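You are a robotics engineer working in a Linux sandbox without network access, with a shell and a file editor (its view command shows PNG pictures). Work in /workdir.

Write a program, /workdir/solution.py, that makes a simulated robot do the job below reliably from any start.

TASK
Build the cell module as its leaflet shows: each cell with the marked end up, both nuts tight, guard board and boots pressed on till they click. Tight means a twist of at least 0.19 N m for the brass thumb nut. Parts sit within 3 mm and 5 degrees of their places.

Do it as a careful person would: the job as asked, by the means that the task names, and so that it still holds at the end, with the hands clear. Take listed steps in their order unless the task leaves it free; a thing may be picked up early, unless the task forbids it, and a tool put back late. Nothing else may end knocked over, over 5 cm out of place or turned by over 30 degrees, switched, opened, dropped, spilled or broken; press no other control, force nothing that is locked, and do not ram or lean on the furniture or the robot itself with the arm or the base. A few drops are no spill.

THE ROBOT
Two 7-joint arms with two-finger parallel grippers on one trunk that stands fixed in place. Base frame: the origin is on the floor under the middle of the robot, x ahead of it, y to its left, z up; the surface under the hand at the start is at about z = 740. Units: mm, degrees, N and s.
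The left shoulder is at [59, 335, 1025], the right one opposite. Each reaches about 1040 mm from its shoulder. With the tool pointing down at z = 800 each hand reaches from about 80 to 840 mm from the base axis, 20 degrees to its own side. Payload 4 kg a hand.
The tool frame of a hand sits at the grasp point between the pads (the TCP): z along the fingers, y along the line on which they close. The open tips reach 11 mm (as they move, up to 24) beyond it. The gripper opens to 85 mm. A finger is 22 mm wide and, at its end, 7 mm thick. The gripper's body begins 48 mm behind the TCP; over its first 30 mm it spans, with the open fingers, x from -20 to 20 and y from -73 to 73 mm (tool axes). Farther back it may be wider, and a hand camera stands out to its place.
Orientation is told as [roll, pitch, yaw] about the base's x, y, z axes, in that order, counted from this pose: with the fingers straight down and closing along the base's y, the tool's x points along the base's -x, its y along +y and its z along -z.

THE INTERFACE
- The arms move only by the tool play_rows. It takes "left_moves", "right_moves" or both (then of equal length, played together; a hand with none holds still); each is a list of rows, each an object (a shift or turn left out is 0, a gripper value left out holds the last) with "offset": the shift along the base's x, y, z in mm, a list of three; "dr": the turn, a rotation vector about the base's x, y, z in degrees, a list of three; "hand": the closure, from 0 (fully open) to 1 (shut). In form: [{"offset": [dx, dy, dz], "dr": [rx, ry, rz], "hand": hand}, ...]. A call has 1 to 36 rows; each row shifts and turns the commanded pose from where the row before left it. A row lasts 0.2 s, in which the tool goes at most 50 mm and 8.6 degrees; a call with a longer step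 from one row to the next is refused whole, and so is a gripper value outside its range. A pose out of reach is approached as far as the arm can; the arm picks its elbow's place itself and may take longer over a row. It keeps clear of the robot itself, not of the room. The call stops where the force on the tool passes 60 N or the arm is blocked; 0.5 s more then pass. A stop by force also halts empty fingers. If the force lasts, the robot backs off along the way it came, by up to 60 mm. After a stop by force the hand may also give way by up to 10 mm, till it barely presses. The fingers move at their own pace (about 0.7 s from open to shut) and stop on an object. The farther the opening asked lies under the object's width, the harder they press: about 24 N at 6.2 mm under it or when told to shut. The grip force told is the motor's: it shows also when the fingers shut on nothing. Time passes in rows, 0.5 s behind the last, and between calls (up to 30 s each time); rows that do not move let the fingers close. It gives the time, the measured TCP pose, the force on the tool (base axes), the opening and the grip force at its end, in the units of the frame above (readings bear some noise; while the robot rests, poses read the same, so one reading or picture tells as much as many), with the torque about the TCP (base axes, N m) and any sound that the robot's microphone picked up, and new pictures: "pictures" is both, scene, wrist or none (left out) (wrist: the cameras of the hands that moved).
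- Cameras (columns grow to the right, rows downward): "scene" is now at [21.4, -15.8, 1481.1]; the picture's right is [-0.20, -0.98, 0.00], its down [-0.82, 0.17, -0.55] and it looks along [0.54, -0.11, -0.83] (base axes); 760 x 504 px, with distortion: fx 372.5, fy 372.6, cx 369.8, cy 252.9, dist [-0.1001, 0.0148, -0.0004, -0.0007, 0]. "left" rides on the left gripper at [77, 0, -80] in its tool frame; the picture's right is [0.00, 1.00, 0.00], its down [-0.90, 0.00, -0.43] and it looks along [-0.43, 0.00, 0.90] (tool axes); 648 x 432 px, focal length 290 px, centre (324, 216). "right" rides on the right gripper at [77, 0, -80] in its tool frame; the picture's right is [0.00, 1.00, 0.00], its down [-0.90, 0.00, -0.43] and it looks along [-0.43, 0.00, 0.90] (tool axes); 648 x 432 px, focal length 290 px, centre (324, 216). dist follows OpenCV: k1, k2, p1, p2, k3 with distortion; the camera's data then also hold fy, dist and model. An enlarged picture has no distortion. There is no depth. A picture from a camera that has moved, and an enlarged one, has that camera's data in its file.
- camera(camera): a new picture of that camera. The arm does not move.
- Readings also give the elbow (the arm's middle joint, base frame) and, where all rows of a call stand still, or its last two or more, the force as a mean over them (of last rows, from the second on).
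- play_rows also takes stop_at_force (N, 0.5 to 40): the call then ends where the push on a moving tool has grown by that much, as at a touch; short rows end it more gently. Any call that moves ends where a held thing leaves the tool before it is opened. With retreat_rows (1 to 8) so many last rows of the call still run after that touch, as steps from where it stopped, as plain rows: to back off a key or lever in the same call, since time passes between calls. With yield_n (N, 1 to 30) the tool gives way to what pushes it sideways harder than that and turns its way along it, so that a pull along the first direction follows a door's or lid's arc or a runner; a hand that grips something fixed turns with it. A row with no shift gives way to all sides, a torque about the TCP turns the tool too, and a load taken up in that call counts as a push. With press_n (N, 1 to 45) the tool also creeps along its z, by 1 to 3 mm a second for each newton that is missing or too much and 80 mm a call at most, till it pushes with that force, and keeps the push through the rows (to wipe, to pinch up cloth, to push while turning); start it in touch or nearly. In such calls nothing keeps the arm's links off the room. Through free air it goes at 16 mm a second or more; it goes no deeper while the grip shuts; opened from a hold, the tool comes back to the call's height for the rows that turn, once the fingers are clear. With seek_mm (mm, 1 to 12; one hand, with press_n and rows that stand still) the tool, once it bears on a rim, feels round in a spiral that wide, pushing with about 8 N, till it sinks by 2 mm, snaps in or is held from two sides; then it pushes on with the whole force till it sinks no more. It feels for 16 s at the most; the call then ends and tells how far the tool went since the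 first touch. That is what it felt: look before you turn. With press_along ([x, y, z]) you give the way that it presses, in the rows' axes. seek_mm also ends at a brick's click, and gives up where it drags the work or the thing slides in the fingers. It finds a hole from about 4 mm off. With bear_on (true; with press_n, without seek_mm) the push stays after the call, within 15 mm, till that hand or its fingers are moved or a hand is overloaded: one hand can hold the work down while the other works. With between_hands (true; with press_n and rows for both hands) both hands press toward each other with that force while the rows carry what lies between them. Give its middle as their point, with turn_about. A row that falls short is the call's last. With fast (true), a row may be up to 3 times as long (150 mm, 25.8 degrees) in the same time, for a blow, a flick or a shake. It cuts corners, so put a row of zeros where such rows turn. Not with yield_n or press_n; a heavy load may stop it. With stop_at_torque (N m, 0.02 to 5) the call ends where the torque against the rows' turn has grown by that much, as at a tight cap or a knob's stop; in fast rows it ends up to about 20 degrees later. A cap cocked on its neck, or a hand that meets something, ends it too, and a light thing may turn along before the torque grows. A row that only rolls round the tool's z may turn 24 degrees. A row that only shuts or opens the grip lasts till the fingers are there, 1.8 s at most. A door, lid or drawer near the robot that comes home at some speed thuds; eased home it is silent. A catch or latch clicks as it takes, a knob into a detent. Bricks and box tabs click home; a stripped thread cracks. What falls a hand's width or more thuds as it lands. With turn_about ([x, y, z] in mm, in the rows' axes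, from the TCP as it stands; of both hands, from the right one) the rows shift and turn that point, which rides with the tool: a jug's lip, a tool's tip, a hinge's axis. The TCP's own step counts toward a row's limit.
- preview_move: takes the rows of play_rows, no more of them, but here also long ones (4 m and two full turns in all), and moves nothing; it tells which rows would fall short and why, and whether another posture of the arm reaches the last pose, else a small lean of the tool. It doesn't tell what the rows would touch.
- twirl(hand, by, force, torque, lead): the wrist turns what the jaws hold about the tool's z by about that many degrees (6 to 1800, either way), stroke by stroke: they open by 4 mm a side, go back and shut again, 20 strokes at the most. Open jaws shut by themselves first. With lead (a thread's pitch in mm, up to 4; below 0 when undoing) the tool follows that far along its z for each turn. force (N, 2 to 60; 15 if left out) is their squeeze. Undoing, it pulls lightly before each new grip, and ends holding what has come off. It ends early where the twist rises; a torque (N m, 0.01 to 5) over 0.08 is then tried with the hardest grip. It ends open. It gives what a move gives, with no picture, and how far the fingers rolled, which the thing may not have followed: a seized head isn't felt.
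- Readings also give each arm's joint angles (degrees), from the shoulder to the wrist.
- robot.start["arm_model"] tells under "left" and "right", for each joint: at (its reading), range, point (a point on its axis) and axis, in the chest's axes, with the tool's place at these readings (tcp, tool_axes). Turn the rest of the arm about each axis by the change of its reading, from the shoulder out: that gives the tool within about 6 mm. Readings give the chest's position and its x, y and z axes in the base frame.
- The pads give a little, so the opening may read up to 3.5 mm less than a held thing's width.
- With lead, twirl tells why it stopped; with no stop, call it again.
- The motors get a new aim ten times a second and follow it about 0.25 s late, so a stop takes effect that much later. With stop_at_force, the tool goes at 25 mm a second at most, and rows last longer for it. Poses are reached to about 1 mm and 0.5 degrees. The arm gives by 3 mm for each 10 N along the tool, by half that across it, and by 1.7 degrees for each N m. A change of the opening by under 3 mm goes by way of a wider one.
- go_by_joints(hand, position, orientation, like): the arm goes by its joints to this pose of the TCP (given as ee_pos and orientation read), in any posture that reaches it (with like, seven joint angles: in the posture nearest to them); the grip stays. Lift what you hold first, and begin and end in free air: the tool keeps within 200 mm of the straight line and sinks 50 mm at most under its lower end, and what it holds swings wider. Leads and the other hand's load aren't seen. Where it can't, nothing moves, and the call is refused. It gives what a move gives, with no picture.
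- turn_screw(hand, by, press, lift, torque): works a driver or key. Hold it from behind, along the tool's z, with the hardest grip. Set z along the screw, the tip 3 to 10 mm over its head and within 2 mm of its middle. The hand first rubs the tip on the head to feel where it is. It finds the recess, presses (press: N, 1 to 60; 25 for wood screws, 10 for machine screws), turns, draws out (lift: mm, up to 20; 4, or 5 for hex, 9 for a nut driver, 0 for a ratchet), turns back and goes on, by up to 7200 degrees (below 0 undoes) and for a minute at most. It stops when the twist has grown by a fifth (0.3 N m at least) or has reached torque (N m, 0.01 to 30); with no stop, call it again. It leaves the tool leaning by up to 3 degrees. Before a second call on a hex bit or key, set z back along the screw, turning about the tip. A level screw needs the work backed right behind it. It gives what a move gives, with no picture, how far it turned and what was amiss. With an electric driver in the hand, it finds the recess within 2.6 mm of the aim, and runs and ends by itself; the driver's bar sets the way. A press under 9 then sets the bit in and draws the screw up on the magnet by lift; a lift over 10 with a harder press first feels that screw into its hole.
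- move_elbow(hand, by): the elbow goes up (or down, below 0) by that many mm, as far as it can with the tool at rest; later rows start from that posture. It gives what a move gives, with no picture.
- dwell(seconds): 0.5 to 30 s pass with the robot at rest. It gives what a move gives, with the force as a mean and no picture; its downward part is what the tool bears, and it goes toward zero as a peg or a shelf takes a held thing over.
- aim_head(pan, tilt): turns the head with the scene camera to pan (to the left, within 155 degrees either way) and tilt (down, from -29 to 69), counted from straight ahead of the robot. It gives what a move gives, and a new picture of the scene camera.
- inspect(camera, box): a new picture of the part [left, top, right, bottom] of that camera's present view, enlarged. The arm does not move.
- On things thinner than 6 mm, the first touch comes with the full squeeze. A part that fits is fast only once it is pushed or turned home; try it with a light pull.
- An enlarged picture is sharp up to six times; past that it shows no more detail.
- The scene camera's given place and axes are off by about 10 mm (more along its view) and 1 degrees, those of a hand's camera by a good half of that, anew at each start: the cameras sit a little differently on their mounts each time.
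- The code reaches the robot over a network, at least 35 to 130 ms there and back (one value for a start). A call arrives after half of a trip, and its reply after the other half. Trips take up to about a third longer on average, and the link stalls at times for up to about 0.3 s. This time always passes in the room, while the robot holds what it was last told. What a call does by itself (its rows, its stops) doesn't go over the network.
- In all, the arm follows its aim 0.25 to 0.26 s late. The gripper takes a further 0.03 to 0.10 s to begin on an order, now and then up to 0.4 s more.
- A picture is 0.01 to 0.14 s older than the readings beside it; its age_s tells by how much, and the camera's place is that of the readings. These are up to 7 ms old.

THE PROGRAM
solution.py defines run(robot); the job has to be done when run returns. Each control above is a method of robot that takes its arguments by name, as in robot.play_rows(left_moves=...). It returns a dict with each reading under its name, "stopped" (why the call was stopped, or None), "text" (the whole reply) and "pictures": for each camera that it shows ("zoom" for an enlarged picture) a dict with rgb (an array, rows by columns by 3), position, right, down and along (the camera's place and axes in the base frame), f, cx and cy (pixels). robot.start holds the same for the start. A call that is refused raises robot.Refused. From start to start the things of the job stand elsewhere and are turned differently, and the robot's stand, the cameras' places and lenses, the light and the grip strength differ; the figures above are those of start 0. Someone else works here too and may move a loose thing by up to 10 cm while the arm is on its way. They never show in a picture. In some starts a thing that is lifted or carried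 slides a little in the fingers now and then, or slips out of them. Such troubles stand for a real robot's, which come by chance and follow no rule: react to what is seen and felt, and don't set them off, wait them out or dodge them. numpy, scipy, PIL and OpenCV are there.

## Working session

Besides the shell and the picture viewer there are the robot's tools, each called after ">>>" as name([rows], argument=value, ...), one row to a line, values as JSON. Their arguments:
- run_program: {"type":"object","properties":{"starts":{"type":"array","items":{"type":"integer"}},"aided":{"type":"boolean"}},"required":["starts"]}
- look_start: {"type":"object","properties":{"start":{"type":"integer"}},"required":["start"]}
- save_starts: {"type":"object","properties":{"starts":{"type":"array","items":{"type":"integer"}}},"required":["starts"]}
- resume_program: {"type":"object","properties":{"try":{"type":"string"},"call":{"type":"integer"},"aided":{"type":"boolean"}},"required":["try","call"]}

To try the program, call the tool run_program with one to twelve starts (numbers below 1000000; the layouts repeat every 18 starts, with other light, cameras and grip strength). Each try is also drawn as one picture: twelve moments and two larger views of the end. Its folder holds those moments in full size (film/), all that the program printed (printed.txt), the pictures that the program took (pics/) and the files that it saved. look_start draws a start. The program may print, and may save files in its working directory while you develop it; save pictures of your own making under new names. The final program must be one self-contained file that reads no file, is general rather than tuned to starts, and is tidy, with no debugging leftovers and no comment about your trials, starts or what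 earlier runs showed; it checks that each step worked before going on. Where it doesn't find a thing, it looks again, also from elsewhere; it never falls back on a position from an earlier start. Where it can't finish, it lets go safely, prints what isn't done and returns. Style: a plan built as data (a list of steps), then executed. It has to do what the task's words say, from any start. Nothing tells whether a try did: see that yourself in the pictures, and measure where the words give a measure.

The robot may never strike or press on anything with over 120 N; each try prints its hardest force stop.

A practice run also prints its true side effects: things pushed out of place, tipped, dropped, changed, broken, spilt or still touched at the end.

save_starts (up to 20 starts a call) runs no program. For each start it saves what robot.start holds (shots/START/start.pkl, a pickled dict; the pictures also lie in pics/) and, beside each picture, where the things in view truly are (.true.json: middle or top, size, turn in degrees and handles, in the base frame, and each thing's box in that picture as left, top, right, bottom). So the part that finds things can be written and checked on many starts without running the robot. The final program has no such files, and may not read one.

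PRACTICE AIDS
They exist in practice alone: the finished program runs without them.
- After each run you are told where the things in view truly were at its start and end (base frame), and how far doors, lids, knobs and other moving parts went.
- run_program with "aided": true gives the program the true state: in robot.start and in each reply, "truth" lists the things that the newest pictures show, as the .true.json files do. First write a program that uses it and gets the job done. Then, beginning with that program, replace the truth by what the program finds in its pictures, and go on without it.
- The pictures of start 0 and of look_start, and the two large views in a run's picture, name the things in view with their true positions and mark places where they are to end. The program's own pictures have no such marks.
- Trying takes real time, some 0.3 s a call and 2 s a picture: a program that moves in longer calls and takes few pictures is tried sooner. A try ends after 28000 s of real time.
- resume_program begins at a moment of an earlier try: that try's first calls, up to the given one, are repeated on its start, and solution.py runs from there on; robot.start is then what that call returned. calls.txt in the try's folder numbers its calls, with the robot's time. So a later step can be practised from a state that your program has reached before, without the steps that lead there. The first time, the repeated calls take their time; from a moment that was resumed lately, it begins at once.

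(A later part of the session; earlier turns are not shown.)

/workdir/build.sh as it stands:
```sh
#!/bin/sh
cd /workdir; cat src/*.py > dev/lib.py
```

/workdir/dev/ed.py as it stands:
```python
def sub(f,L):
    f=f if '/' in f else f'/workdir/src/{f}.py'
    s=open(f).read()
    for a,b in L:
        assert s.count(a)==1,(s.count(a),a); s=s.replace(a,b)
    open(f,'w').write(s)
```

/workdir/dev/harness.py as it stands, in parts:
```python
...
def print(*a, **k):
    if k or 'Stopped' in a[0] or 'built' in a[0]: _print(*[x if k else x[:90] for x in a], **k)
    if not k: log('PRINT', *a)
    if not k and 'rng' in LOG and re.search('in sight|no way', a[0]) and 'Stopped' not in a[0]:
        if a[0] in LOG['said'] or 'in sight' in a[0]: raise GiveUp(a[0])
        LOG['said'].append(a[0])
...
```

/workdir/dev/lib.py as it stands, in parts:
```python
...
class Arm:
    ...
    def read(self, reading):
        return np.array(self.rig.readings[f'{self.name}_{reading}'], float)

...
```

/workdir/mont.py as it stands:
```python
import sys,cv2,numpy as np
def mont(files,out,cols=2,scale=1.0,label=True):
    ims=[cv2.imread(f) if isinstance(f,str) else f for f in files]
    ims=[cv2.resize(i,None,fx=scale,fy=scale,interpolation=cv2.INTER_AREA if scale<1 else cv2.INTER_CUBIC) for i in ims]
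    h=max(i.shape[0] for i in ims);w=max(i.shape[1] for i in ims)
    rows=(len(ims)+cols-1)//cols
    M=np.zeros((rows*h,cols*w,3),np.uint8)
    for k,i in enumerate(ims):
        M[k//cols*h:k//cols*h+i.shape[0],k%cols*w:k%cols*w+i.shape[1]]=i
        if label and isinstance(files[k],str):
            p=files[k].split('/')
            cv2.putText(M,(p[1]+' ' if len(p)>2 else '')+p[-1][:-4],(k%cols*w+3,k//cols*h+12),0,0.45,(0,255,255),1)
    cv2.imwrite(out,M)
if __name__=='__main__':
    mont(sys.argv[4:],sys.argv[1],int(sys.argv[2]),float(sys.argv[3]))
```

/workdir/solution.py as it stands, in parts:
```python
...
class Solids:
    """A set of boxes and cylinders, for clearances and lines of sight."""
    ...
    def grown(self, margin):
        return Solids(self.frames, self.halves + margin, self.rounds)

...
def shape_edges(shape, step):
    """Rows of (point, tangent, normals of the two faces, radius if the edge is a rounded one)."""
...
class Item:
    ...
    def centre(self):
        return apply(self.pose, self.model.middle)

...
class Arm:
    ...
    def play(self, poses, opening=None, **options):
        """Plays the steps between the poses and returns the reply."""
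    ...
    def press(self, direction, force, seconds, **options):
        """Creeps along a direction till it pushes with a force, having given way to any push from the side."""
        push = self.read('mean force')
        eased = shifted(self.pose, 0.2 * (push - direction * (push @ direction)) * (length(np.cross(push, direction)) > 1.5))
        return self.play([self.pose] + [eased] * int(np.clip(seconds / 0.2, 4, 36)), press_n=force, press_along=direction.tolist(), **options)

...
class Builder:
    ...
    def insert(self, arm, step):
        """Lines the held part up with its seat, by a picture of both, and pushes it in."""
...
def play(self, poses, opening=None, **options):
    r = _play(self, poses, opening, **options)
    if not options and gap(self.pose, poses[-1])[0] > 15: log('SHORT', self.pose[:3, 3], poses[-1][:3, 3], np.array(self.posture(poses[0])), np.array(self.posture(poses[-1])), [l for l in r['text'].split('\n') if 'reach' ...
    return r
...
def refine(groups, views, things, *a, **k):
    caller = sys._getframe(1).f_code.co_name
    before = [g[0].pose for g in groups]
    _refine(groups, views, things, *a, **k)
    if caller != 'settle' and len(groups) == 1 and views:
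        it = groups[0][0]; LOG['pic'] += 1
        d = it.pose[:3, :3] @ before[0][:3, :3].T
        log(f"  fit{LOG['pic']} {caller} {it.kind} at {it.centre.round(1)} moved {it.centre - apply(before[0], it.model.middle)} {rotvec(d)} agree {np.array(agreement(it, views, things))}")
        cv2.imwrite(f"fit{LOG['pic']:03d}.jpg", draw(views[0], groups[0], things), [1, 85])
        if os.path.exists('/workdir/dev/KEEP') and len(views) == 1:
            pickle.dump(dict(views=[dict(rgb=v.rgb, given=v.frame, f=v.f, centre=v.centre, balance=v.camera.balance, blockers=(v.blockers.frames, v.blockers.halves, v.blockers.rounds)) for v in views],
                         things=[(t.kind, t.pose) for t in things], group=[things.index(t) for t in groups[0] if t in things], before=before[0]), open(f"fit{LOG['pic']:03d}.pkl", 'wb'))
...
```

View /tmp/m.png

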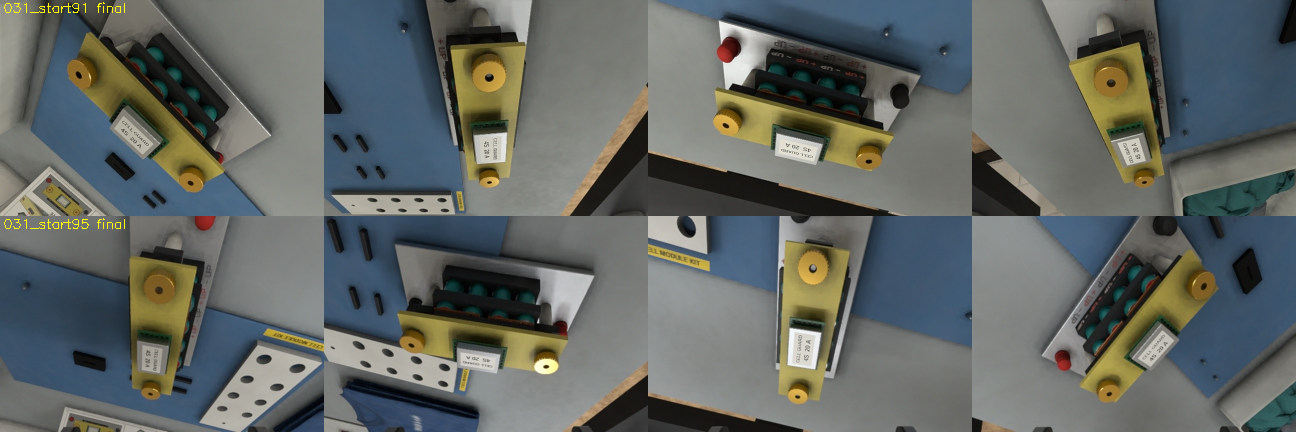

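```bash
cd /workdir; grep -B62 "PRINT spacer" runs/031_start95/out.txt | head -30 | cut -c1-185; grep -A200 "PRINT spacer" runs/031_start95/out.txt | grep "MOVE\|STEP\|STOCK" | head -6
```

```text
  fit51 watch sleeve at [585.7 -5.8 782.6] moved [0.02 0.07 -0.6] [-0. 0.02 -0.] agree [0.58 0.98 93.]
STATE 10 call 290 real 481s cpu 92s
STEP 10 spacer sleeve
MOVE sleeve[868. -166. 748.]90 64r w16 d5.5 30/61 to [444. -25. 755.]
  #291 t565 r 11 [257.6 -151.9 17.3] F [0.9 -0.4 -0.1] w26.3 [25. 59. 19. 47. -1. 49. -24.] 
  #292 t567 r 5 [-0.9 0.5 -71.6] F [0.1 0.3 -0.4] w26.3 
  fit52 grip sleeve at [868.4 -165.4 748.] moved [0.28 0.16 0.] [-0. 0. 0.07] agree [0.75 0.99 74.]
  #294 t569 r 6 [1.6 -2.5 -26.6] {stop_at_force: 6} F [1.6 0.2 0.4] w26.3 
  #295 t571 r 6 [-0.8 -2.9 -28.5] {stop_at_force: 6} F [0.5 -0.5 0.6] w26.3 
  #296 t571 r 1 [-0.8 0.9 0.1] {stop_at_force: 6} F [0.7 0. 0.3] w26.3 
  #297 t574 r 9 [0. 0. 0.] {press_n: 8} F [-3.6 0.4 6.8] w26.9 
  #298 t576 r 3 [0. 0. 0.] F [-2.3 2.9 7.1] w14.7 
  #299 t577 r 4 [0. 0. 12.5] F [0. -0.1 -0.3] w14.7 L[-352.6 206.9 -1.8][75.1 -14.8 -108.2] 
  #300 t578 r 3 [1.1 5.1 8.5] F [-0. -0.1 0.3] w14.7 L[-354.3 201. 7.2][75.7 -14.3 -106.7] 
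  #301 t580 r 4 [0.7 -0.4 12.3] F [-0.1 -0.1 0.1] w14.7 L[-355.7 201.4 19.9][75.7 -14.3 -106.8] 
  #302 t587 r 32 [-425.8 131. 125.1] F [-0.5 -0.3 -0.] w14.7 L[70.9 3.2 125.][-0.3 -0.2 -0.1] [98. 41. 32. 120. 70. 44. 33.] 
  fit53 measure_load sleeve at [441.9 -29.4 891.9] moved [-0.02 -1.8 -0.94] [0.01 -0.17 0.] agree [0.3 0.84 59.]
  fit54 fit_module base at [513.4 -15.5 799.8] moved [-0.48 -0.24 -0.02] [-0. -0. -0.03] agree [0.62 0.66 255.]
  module edges 0.51 of 915
  #305 t589 r 4 [7.5 2. -2.5] F [-0.3 -0.1 -0.3] w14.7 L[73. -0. 120.][0. 0.1 -0.1] 
  #306 t590 r 3 [1.2 0.2 -5.9] F [0.1 0. -0.2] w14.7 L[72.1 -0.3 113.][0. 0.1 -0.1] 
  #307 t592 r 4 [0. 0. 0.] {press_n: 8} F [-0.6 -0.2 5.7] w14.7 L[71.5 -0.6 108.9][0.4 0.1 -0.1] 
  #308 t594 r 9 [0. 0. 0.] {press_n: 8} F [-0.1 -0.1 7.6] w14.7 L[70.7 -1. 108.7][0.5 0.2 -0.2] 
  #309 t597 r 9 [0. 0. 0.] {press_n: 12} F [0.4 -0.1 11.3] w14.7 L[70.5 -1.1 108.4][0.6 0.2 -0.1] 
  #310 t601 r 9 [0. 0. 0.] {press_n: 12, seek_mm: 3} F [0.4 0.5 7.6] w14.7 L[71.5 -4.1 98.2][-0.7 -0.8 0.] STOP stopped in row 9 (right hand): it sank and bears again, or is held from t
  #311 t604 r 9 [0. 0. 0.] {press_n: 8} F [-2. -0.7 7.] w14.7 L[72.3 -4.4 97.4][-0.7 -0.8 -0.1] 
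  #312 t606 r 9 [-0.4 -0.1 -0.] {press_n: 12} F [-1.7 -1.1 11.1] w14.7 L[72.2 -4.5 96.4][-0.3 -0.9 -0.] 
  #313 t609 r 9 [-0.3 -0.2 -0.] {press_n: 12} F [-2.5 -0.4 11.6] w14.7 L[72.6 -4.7 95.7][-0.4 -0.9 -0.1] 
  #314 t625 r 9 [-0.4 -0.1 -0.] {press_n: 12, seek_mm: 3} F [-2. -0.8 5.7] w14.7 L[84. -10.1 12.2][-7.3 4. 0.] {the right tool went since the first touch: [-2.8, 0.2, -82.9]}
  #315 t626 r 4 [-0.3 0. 12.7] F [0.3 -0.2 0.] w14.7 L[84.3 -9.9 23.4][-7.8 3.8 0.3] 
STOCK 367 5 gone [] new [] missing [] 
MOVE sleeve[430. -149. 765.]0 16l w16 d11.0 0/1 to [442. -24. 755.]
STEP 11 upper holder
MOVE holder[787. 15. 761.]0 85l w34 d9.0 24/24 to [409. 109. 740.]
MOVE holder[409. 109. 754.]0 14r w72 d9.5 0/1 to [508. -15. 806.]
STEP 12 bus plate
```

```bash
cd /workdir; cat src/a_geom.py; cat src/*.py > /tmp/clean.py; python -m pyflakes /tmp/clean.py 2>&1 | head; awk 'length>135' /tmp/clean.py | wc -l; python - <<'E'
import ast,re,collections
s=open('/tmp/clean.py').read(); t=ast.parse(s)
names=[n.name for n in ast.walk(t) if isinstance(n,(ast.FunctionDef,ast.ClassDef))]+[x.id for n in t.body if isinstance(n,ast.Assign) for x in ast.walk(n.targets[0]) if isinstance(x,ast.Name)]
print([n for n in names if len(re.findall(r'\b'+n+r'\b',s))<2])
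E
```

```text
"""Builds the cell module of the leaflet with two arms.

The hand cameras survey the table and are calibrated on what they see. Every part is a model
of boxes and cylinders that is found by its colours and fitted to the edges in the pictures.
PLAN lists the leaflet's steps; each one is picked, measured in the hand, fitted by feel and checked.
Units: mm, degrees, N, s. A pose is a 4 x 4 matrix in the robot's base frame.
"""
import itertools
import re
from collections import namedtuple
from contextlib import suppress
from functools import cached_property, lru_cache

import cv2
import numpy as np
from scipy import ndimage
from scipy.optimize import least_squares
from scipy.spatial.transform import Rotation

# ---------------------------------------------------------------- geometry

X, Y, Z = np.eye(3)
TABLE = 740


def rot(vector):
    """Rotation matrices from rotation vectors in degrees."""
    return Rotation.from_rotvec(np.asarray(vector, float), degrees=True).as_matrix()


def rotvec(matrix):
    return Rotation.from_matrix(matrix).as_rotvec(degrees=True)


def pose(position=(0, 0, 0), axes=np.eye(3)):
    position, axes = np.asarray(position, float), np.asarray(axes, float)
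    result = np.zeros(np.broadcast_shapes(position.shape[:-1], axes.shape[:-2]) + (4, 4))
    result[..., :3, :3], result[..., :3, 3], result[..., 3, 3] = axes, position, 1
    return result


def inverse(frame):
    axes = np.swapaxes(frame[..., :3, :3], -1, -2)
    return pose(-(axes @ frame[..., :3, 3:])[..., 0], axes)


def shifted(frame, offset):
    return pose(frame[..., :3, 3] + offset, frame[..., :3, :3])


def apply(frame, points):
    """Points of a frame (or of a stack of frames) in the frame's parent."""
    origin = frame[:3, 3] if frame.ndim == 2 else frame[..., None, :3, 3]
    return np.asarray(points) @ np.swapaxes(frame[..., :3, :3], -1, -2) + origin


def dot(a, b):
    return np.einsum('...i,...i->...', a, b)


def length(vector):
    return np.sqrt(dot(vector, vector))


def unit(vector):
    return vector / (length(vector)[..., None] + 1e-9)


def angle(a, b):
    return np.degrees(np.arctan2(length(np.cross(a, b)), dot(a, b)))


def swing(a, b):
    """The smallest rotation that turns direction a into direction b."""
    return rot(unit(np.cross(a, b) + 1e-7 * X) * angle(a, b)[..., None])


def gap(a, b):
    """Distance and angle between two poses."""
    return length(a[:3, 3] - b[:3, 3]), length(rotvec(a[:3, :3] @ b[:3, :3].T))


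class Solids:
    """A set of boxes and cylinders, for clearances and lines of sight."""

    def __init__(self, frames, halves, rounds):
        self.frames = np.reshape(frames, (-1, 4, 4))
        self.halves = np.reshape(halves, (-1, 3))
        self.rounds = np.asarray(rounds, bool)

    @staticmethod
    def union(sets):
        sets = list(sets) + [Solids([], [], [])]
        return Solids(*(np.concatenate([getattr(s, name) for s in sets]) for name in ('frames', 'halves', 'rounds')))

    def moved(self, frame):
        return Solids(frame @ self.frames, self.halves, self.rounds)

    def grown(self, margin):
        return Solids(self.frames, self.halves + margin, self.rounds)

    def near(self, points, radius):
        keep = self.distances(np.reshape(points, (-1, 3))).min(axis=1) < radius
        return Solids(self.frames[keep], self.halves[keep], self.rounds[keep])

    def distances(self, points):
        """Signed distance from each solid (rows) to each point (columns)."""
        local = np.abs(apply(inverse(self.frames), points))
        local[self.rounds, :, 0] = length(local[self.rounds, :, :2])
        local[self.rounds, :, 1] = 0
        local -= self.halves[:, None]
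        deepest = np.maximum(np.maximum(local[..., 0], local[..., 1]), local[..., 2])
        return length(np.maximum(local, 0)) + np.minimum(deepest, 0)

    def distance(self, points):
        return self.distances(np.reshape(points, (-1, 3))).min(axis=0, initial=999).reshape(np.shape(points)[:-1])

    def entries(self, starts, ends):
        """How far along each line, from 0 to 1, it first enters a solid; 1 if it enters none."""
        back = inverse(self.frames)
        start = apply(back, starts)
        ray = apply(back, np.atleast_2d(ends)) - start + 1e-9
        half = np.maximum(self.halves - 0.25, 0.01)[:, None]
        a, b = (-half - start) / ray, (half - start) / ray
        enter, leave = np.minimum(a, b).max(axis=2), np.maximum(a, b).min(axis=2)
        square = dot(ray[..., :2], ray[..., :2])
        middle = -dot(start[..., :2], ray[..., :2]) / square
        chord = np.sqrt(np.maximum(middle ** 2 - (dot(start[..., :2], start[..., :2]) - half[..., 0] ** 2) / square, 0))
        chord[~self.rounds] = np.inf
        enter, leave = np.maximum(enter, middle - chord).clip(0), np.minimum(leave, middle + chord)
        return np.where(enter < leave, enter, 1).min(axis=0, initial=1)

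    def hides(self, points, eye):
        return self.entries(points, eye) < 1


class Relief:
    """How high the solids rise over each square millimetre of the table."""

    CORNER, SIZE = np.array([100, -800]), np.array([1100, 1500])

    def __init__(self, solids):
        self.heights = np.full(self.SIZE, TABLE, np.float32)
        for frame, half, is_round in zip(solids.frames, solids.halves + 0.5, solids.rounds):
            middle, extent = frame[:2, 3] - self.CORNER, np.abs(frame[:2, :3]) @ half + 1
            patch = tuple(map(slice, *np.clip([middle - extent, middle + extent], 0, self.SIZE).astype(int)))
            feet = np.insert(np.mgrid[patch].reshape(2, -1).T + self.CORNER, 2, TABLE, axis=1)
            rise = 500 * (1 - Solids(frame, half, [is_round]).entries(feet + 500 * Z, feet))
            self.heights[patch] = np.maximum(self.heights[patch], TABLE + rise.reshape(self.heights[patch].shape))
        self.widened = {0: self.heights}

    def under(self, points, margin=0):
        """The greatest height within a margin round each point."""
        if margin not in self.widened:
            self.widened[margin] = cv2.dilate(self.heights, cv2.getStructuringElement(cv2.MORPH_ELLIPSE, (2 * margin + 1,) * 2))
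        cells = np.clip(points[..., :2] - self.CORNER + 0.5, 0, self.SIZE - 1).astype(int)
        return self.widened[margin][cells[..., 0], cells[..., 1]]

    def headroom(self, points, margin=0):
        return (points[:, 2] - self.under(points, margin)).min()


Shape = namedtuple('Shape', 'centre half colour round dome slopes', defaults=[False, 0, None])


def box(size_x, size_y, bottom, top, colour=None, x=0, y=0):
    """A box; with no height, a rectangle that is drawn on a face."""
    return Shape(np.array([x, y, (bottom + top) / 2]), np.array([size_x, size_y, top - bottom]) / 2, colour)


def rod(diameter, bottom, top, colour=None, x=0, y=0, dome=0, slopes=(0, 90)):
    """An upright cylinder; with no height, a hole or disc that is drawn on a face.

    Its top rim is rounded by dome and joins two faces with the given slopes.
    """
    return box(diameter, diameter, bottom, top, colour, x, y)._replace(round=True, dome=dome, slopes=slopes)


def spread(half, step):
    count = max(1, int(round(2 * half / step)))
    return ((np.arange(count) + 0.5) / count * 2 - 1) * half


def ring(radius, step):
    turns = spread(np.pi, min(step / radius, np.pi / 4))
    return np.stack([np.cos(turns), np.sin(turns), 0 * turns], axis=1)


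def faces(shape):
    """Which ways along z a shape's flat faces look; a mark at the very bottom looks down."""
    return (1, -1) if shape.half[2] else (1,) if shape.centre[2] else (-1,)


def shape_edges(shape, step):
    """Rows of (point, tangent, normals of the two faces, radius if the edge is a rounded one)."""
    centre, half, ends = shape.centre, shape.half, faces(shape)
    if shape.round:
        for end, out in itertools.product(ends, ring(half[0], step)):
            dome, normals = shape.dome * (end > 0), (Z * end, out if half[2] else Z * end)
            if dome:
                normals = [Z * np.cos(slope) + out * np.sin(slope) for slope in np.radians(shape.slopes)]
            yield centre + out * (half[0] - dome) + Z * end * (half[2] - dome), np.cross(Z, out), *normals, dome
        for side, z in itertools.product(ends if half[2] else (), spread(half[2] - shape.dome / 2, step)):
            yield centre + Z * (z - shape.dome / 2), Z * side, Z, -Z, half[0]
        return
    for along, first, second in ((X, Z, Y), (Y, Z, X), (Z, X, Y))[:3 if half[2] else 2]:
        for a, b, t in itertools.product(ends, (1, -1), spread(half @ along, step)):
            yield centre + along * t + (first * a + second * b) * half, along, first * a, second * b if half[2] else Z, 0


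def shape_skin(shape, step):
    """Rows of (point, normal) all over a shape."""
    centre, half = shape.centre, shape.half
    for normal, first, second in ((Z, X, Y), (X, Y, Z), (Y, Z, X))[:1 if shape.round or not half[2] else 3]:
        for side, a, b in itertools.product(faces(shape), spread(half @ first, step), spread(half @ second, step)):
            if not shape.round or np.hypot(a, b) < half[0] - 0.5:
                yield centre + normal * side * half + first * a + second * b, normal * side
    if shape.round and half[2]:
        for out, z in itertools.product(ring(half[0], step), spread(half[2], step)):
            yield centre + out * half[0] + Z * z, out


class Model:
    """A part's shapes, with samples of its visible edges and of its coloured skin. z is up when it is built in."""

    def __init__(self, key, step, shapes):
        self.key, self.shapes = COLOURS.index(key), shapes
        solid = [s for s in shapes if s.half[2]]
        self.solids = Solids([pose(s.centre) for s in solid], [s.half for s in solid], [s.round for s in solid])
        self.round = all(s.round for s in shapes)
        self.height = max(s.centre[2] + s.half[2] for s in solid)
        self.middle = Z * self.height / 2
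        self.flip = pose(2 * max(solid, key=lambda s: s.half.prod()).centre, rot(180 * X))
        self._sample_edges(step)
        self._sample_skin(1.2 * step)
        self.radius = length(self.hull - self.middle).max()

    def _sample_edges(self, step):
        rows = [(*row, index) for index, shape in enumerate(self.shapes) for row in shape_edges(shape, step)]
        point, tangent, first, second, limb, owner = map(np.array, zip(*rows))
        beside, over, across = (self.solids.distance(point + 0.2 * (a * first + b * second)) < 0
                                for a, b in ((1, -1), (-1, 1), (1, 1)))
        seam = (limb == 0) & (dot(first, second) == 0) & ((beside ^ over) & ~across | beside & over)
        self.points, self.tangents, self.firsts, self.seconds, self.limbs, self.owners = (
            column[~seam] for column in (point, tangent, first, second, limb, owner))
        self.hull = self.points + self.limbs[:, None] * unit(self.firsts + self.seconds)

    def _sample_skin(self, step):
        rows = []
        for index, shape in enumerate(self.shapes):
            later = [s for s in self.shapes[index + 1:] if not s.half[2]]
            marks = Solids([pose(s.centre) for s in later], [s.half for s in later], [s.round for s in later])
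            point, normal = map(np.array, zip(*shape_skin(shape, step)))
            bare = (self.solids.distance(point + 0.2 * normal) > 0) & (marks.distance(point) > 0.3)
            rows += [(p, n, COLOURS.index(shape.colour)) for p, n in zip(point[bare], normal[bare])]
        self.skin, self.normals, self.colours = map(np.array, zip(*rows))
        inner = self.skin - 3 * self.normals
        self.core = np.vstack([self.middle, inner[self.solids.distance(inner) < -2.9]])

    def outline(self, eye):
        """The edge samples as seen from an eye in the model's frame, and which ones face it."""
        sight = eye - self.points
        side = unit(np.cross(self.tangents, sight))
        limb = self.limbs * np.where(dot(side, self.firsts + self.seconds) < 0, -1, 1)
        first, second = dot(sight, self.firsts) > 0, dot(sight, self.seconds) > 0
        return self.points + limb[:, None] * side, np.where(limb == 0, first | second, first ^ second)

    def turn_between(self, a, b):
        """The angle between two poses; of a round part, between the lines of its axis."""
        return 90 - abs(90 - angle(a[:3, 2], b[:3, 2])) if self.round else gap(a, b)[1]


python3.13: No module named pyflakes
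1
['grown']
```

```bash
cd /workdir; for w in ndimage owners 'self.shapes' '\.shapes' '\.height\b' 'grown' 'SLIDING' 'WIDE\b'; do echo "$w: $(grep -c "$w" /tmp/clean.py) dev: $(grep -l "$w" dev/harness.py dev/util.py dev/plan.py | tr '\n' ' ')"; done; grep -n '\.height\b' /tmp/clean.py | grep -v "self.height(" ; awk 'length>130{print FILENAME": "FNR": "length}' src/*.py | tr '\n' ';'
```

```text
ndimage: 1 dev: 
owners: 1 dev: 
self.shapes: 4 dev: 
\.shapes: 4 dev: 
\.height\b: 11 dev: 
grown: 1 dev: 
SLIDING: 5 dev: 
WIDE\b: 3 dev: 
231:        self.height = max(s.centre[2] + s.half[2] for s in solid)
232:        self.middle = Z * self.height / 2
1284:            tool = pose(hold.height * Z, rot(hold.turn) @ rot(lean * Y) @ DOWN) @ pose((bite - tip) * Z)
src/b_models.py: 16: 132;src/c_vision.py: 32: 135;src/c_vision.py: 345: 131;src/c_vision.py: 370: 134;src/d_robot.py: 9: 131;src/d_robot.py: 199: 142;src/e_bench.py: 124: 132;src/f_grips.py: 128: 132;
```

```bash
cd /workdir; cat > /tmp/e5.py <<'E'
import sys; sys.path.insert(0,'/workdir/dev')
from ed import sub
sub('a_geom',[("from scipy import ndimage\n",""),
("""    def grown(self, margin):
        return Solids(self.frames, self.halves + margin, self.rounds)

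""",""),
("""        self.height = max(s.centre[2] + s.half[2] for s in solid)
        self.middle = Z * self.height / 2
""","""        self.middle = Z * max(s.centre[2] + s.half[2] for s in solid) / 2
"""),
("""        rows = [(*row, index) for index, shape in enumerate(self.shapes) for row in shape_edges(shape, step)]
        point, tangent, first, second, limb, owner = map""","""        rows = [row for shape in self.shapes for row in shape_edges(shape, step)]
        point, tangent, first, second, limb = map"""),
("self.limbs, self.owners = (","self.limbs = ("),("second, limb, owner))","second, limb))"),
])
sub('d_robot',[("""        return self.play([self.pose] + [eased] * int(np.clip(seconds / 0.2, 4, 36)), press_n=force, press_along=direction.tolist(), **options)""",
"""        rows = int(np.clip(seconds / 0.2, 4, 36))
        return self.play([self.pose] + [eased] * rows, press_n=force, press_along=direction.tolist(), **options)""")])
E
python /tmp/e5.py; ./build.sh; cat src/*.py > solution.py; python -c "import solution; print(len(solution.PLAN))"; rm -rf __pycache__; cp solution.py /tmp/clean_v1.py
```

```text
20
```

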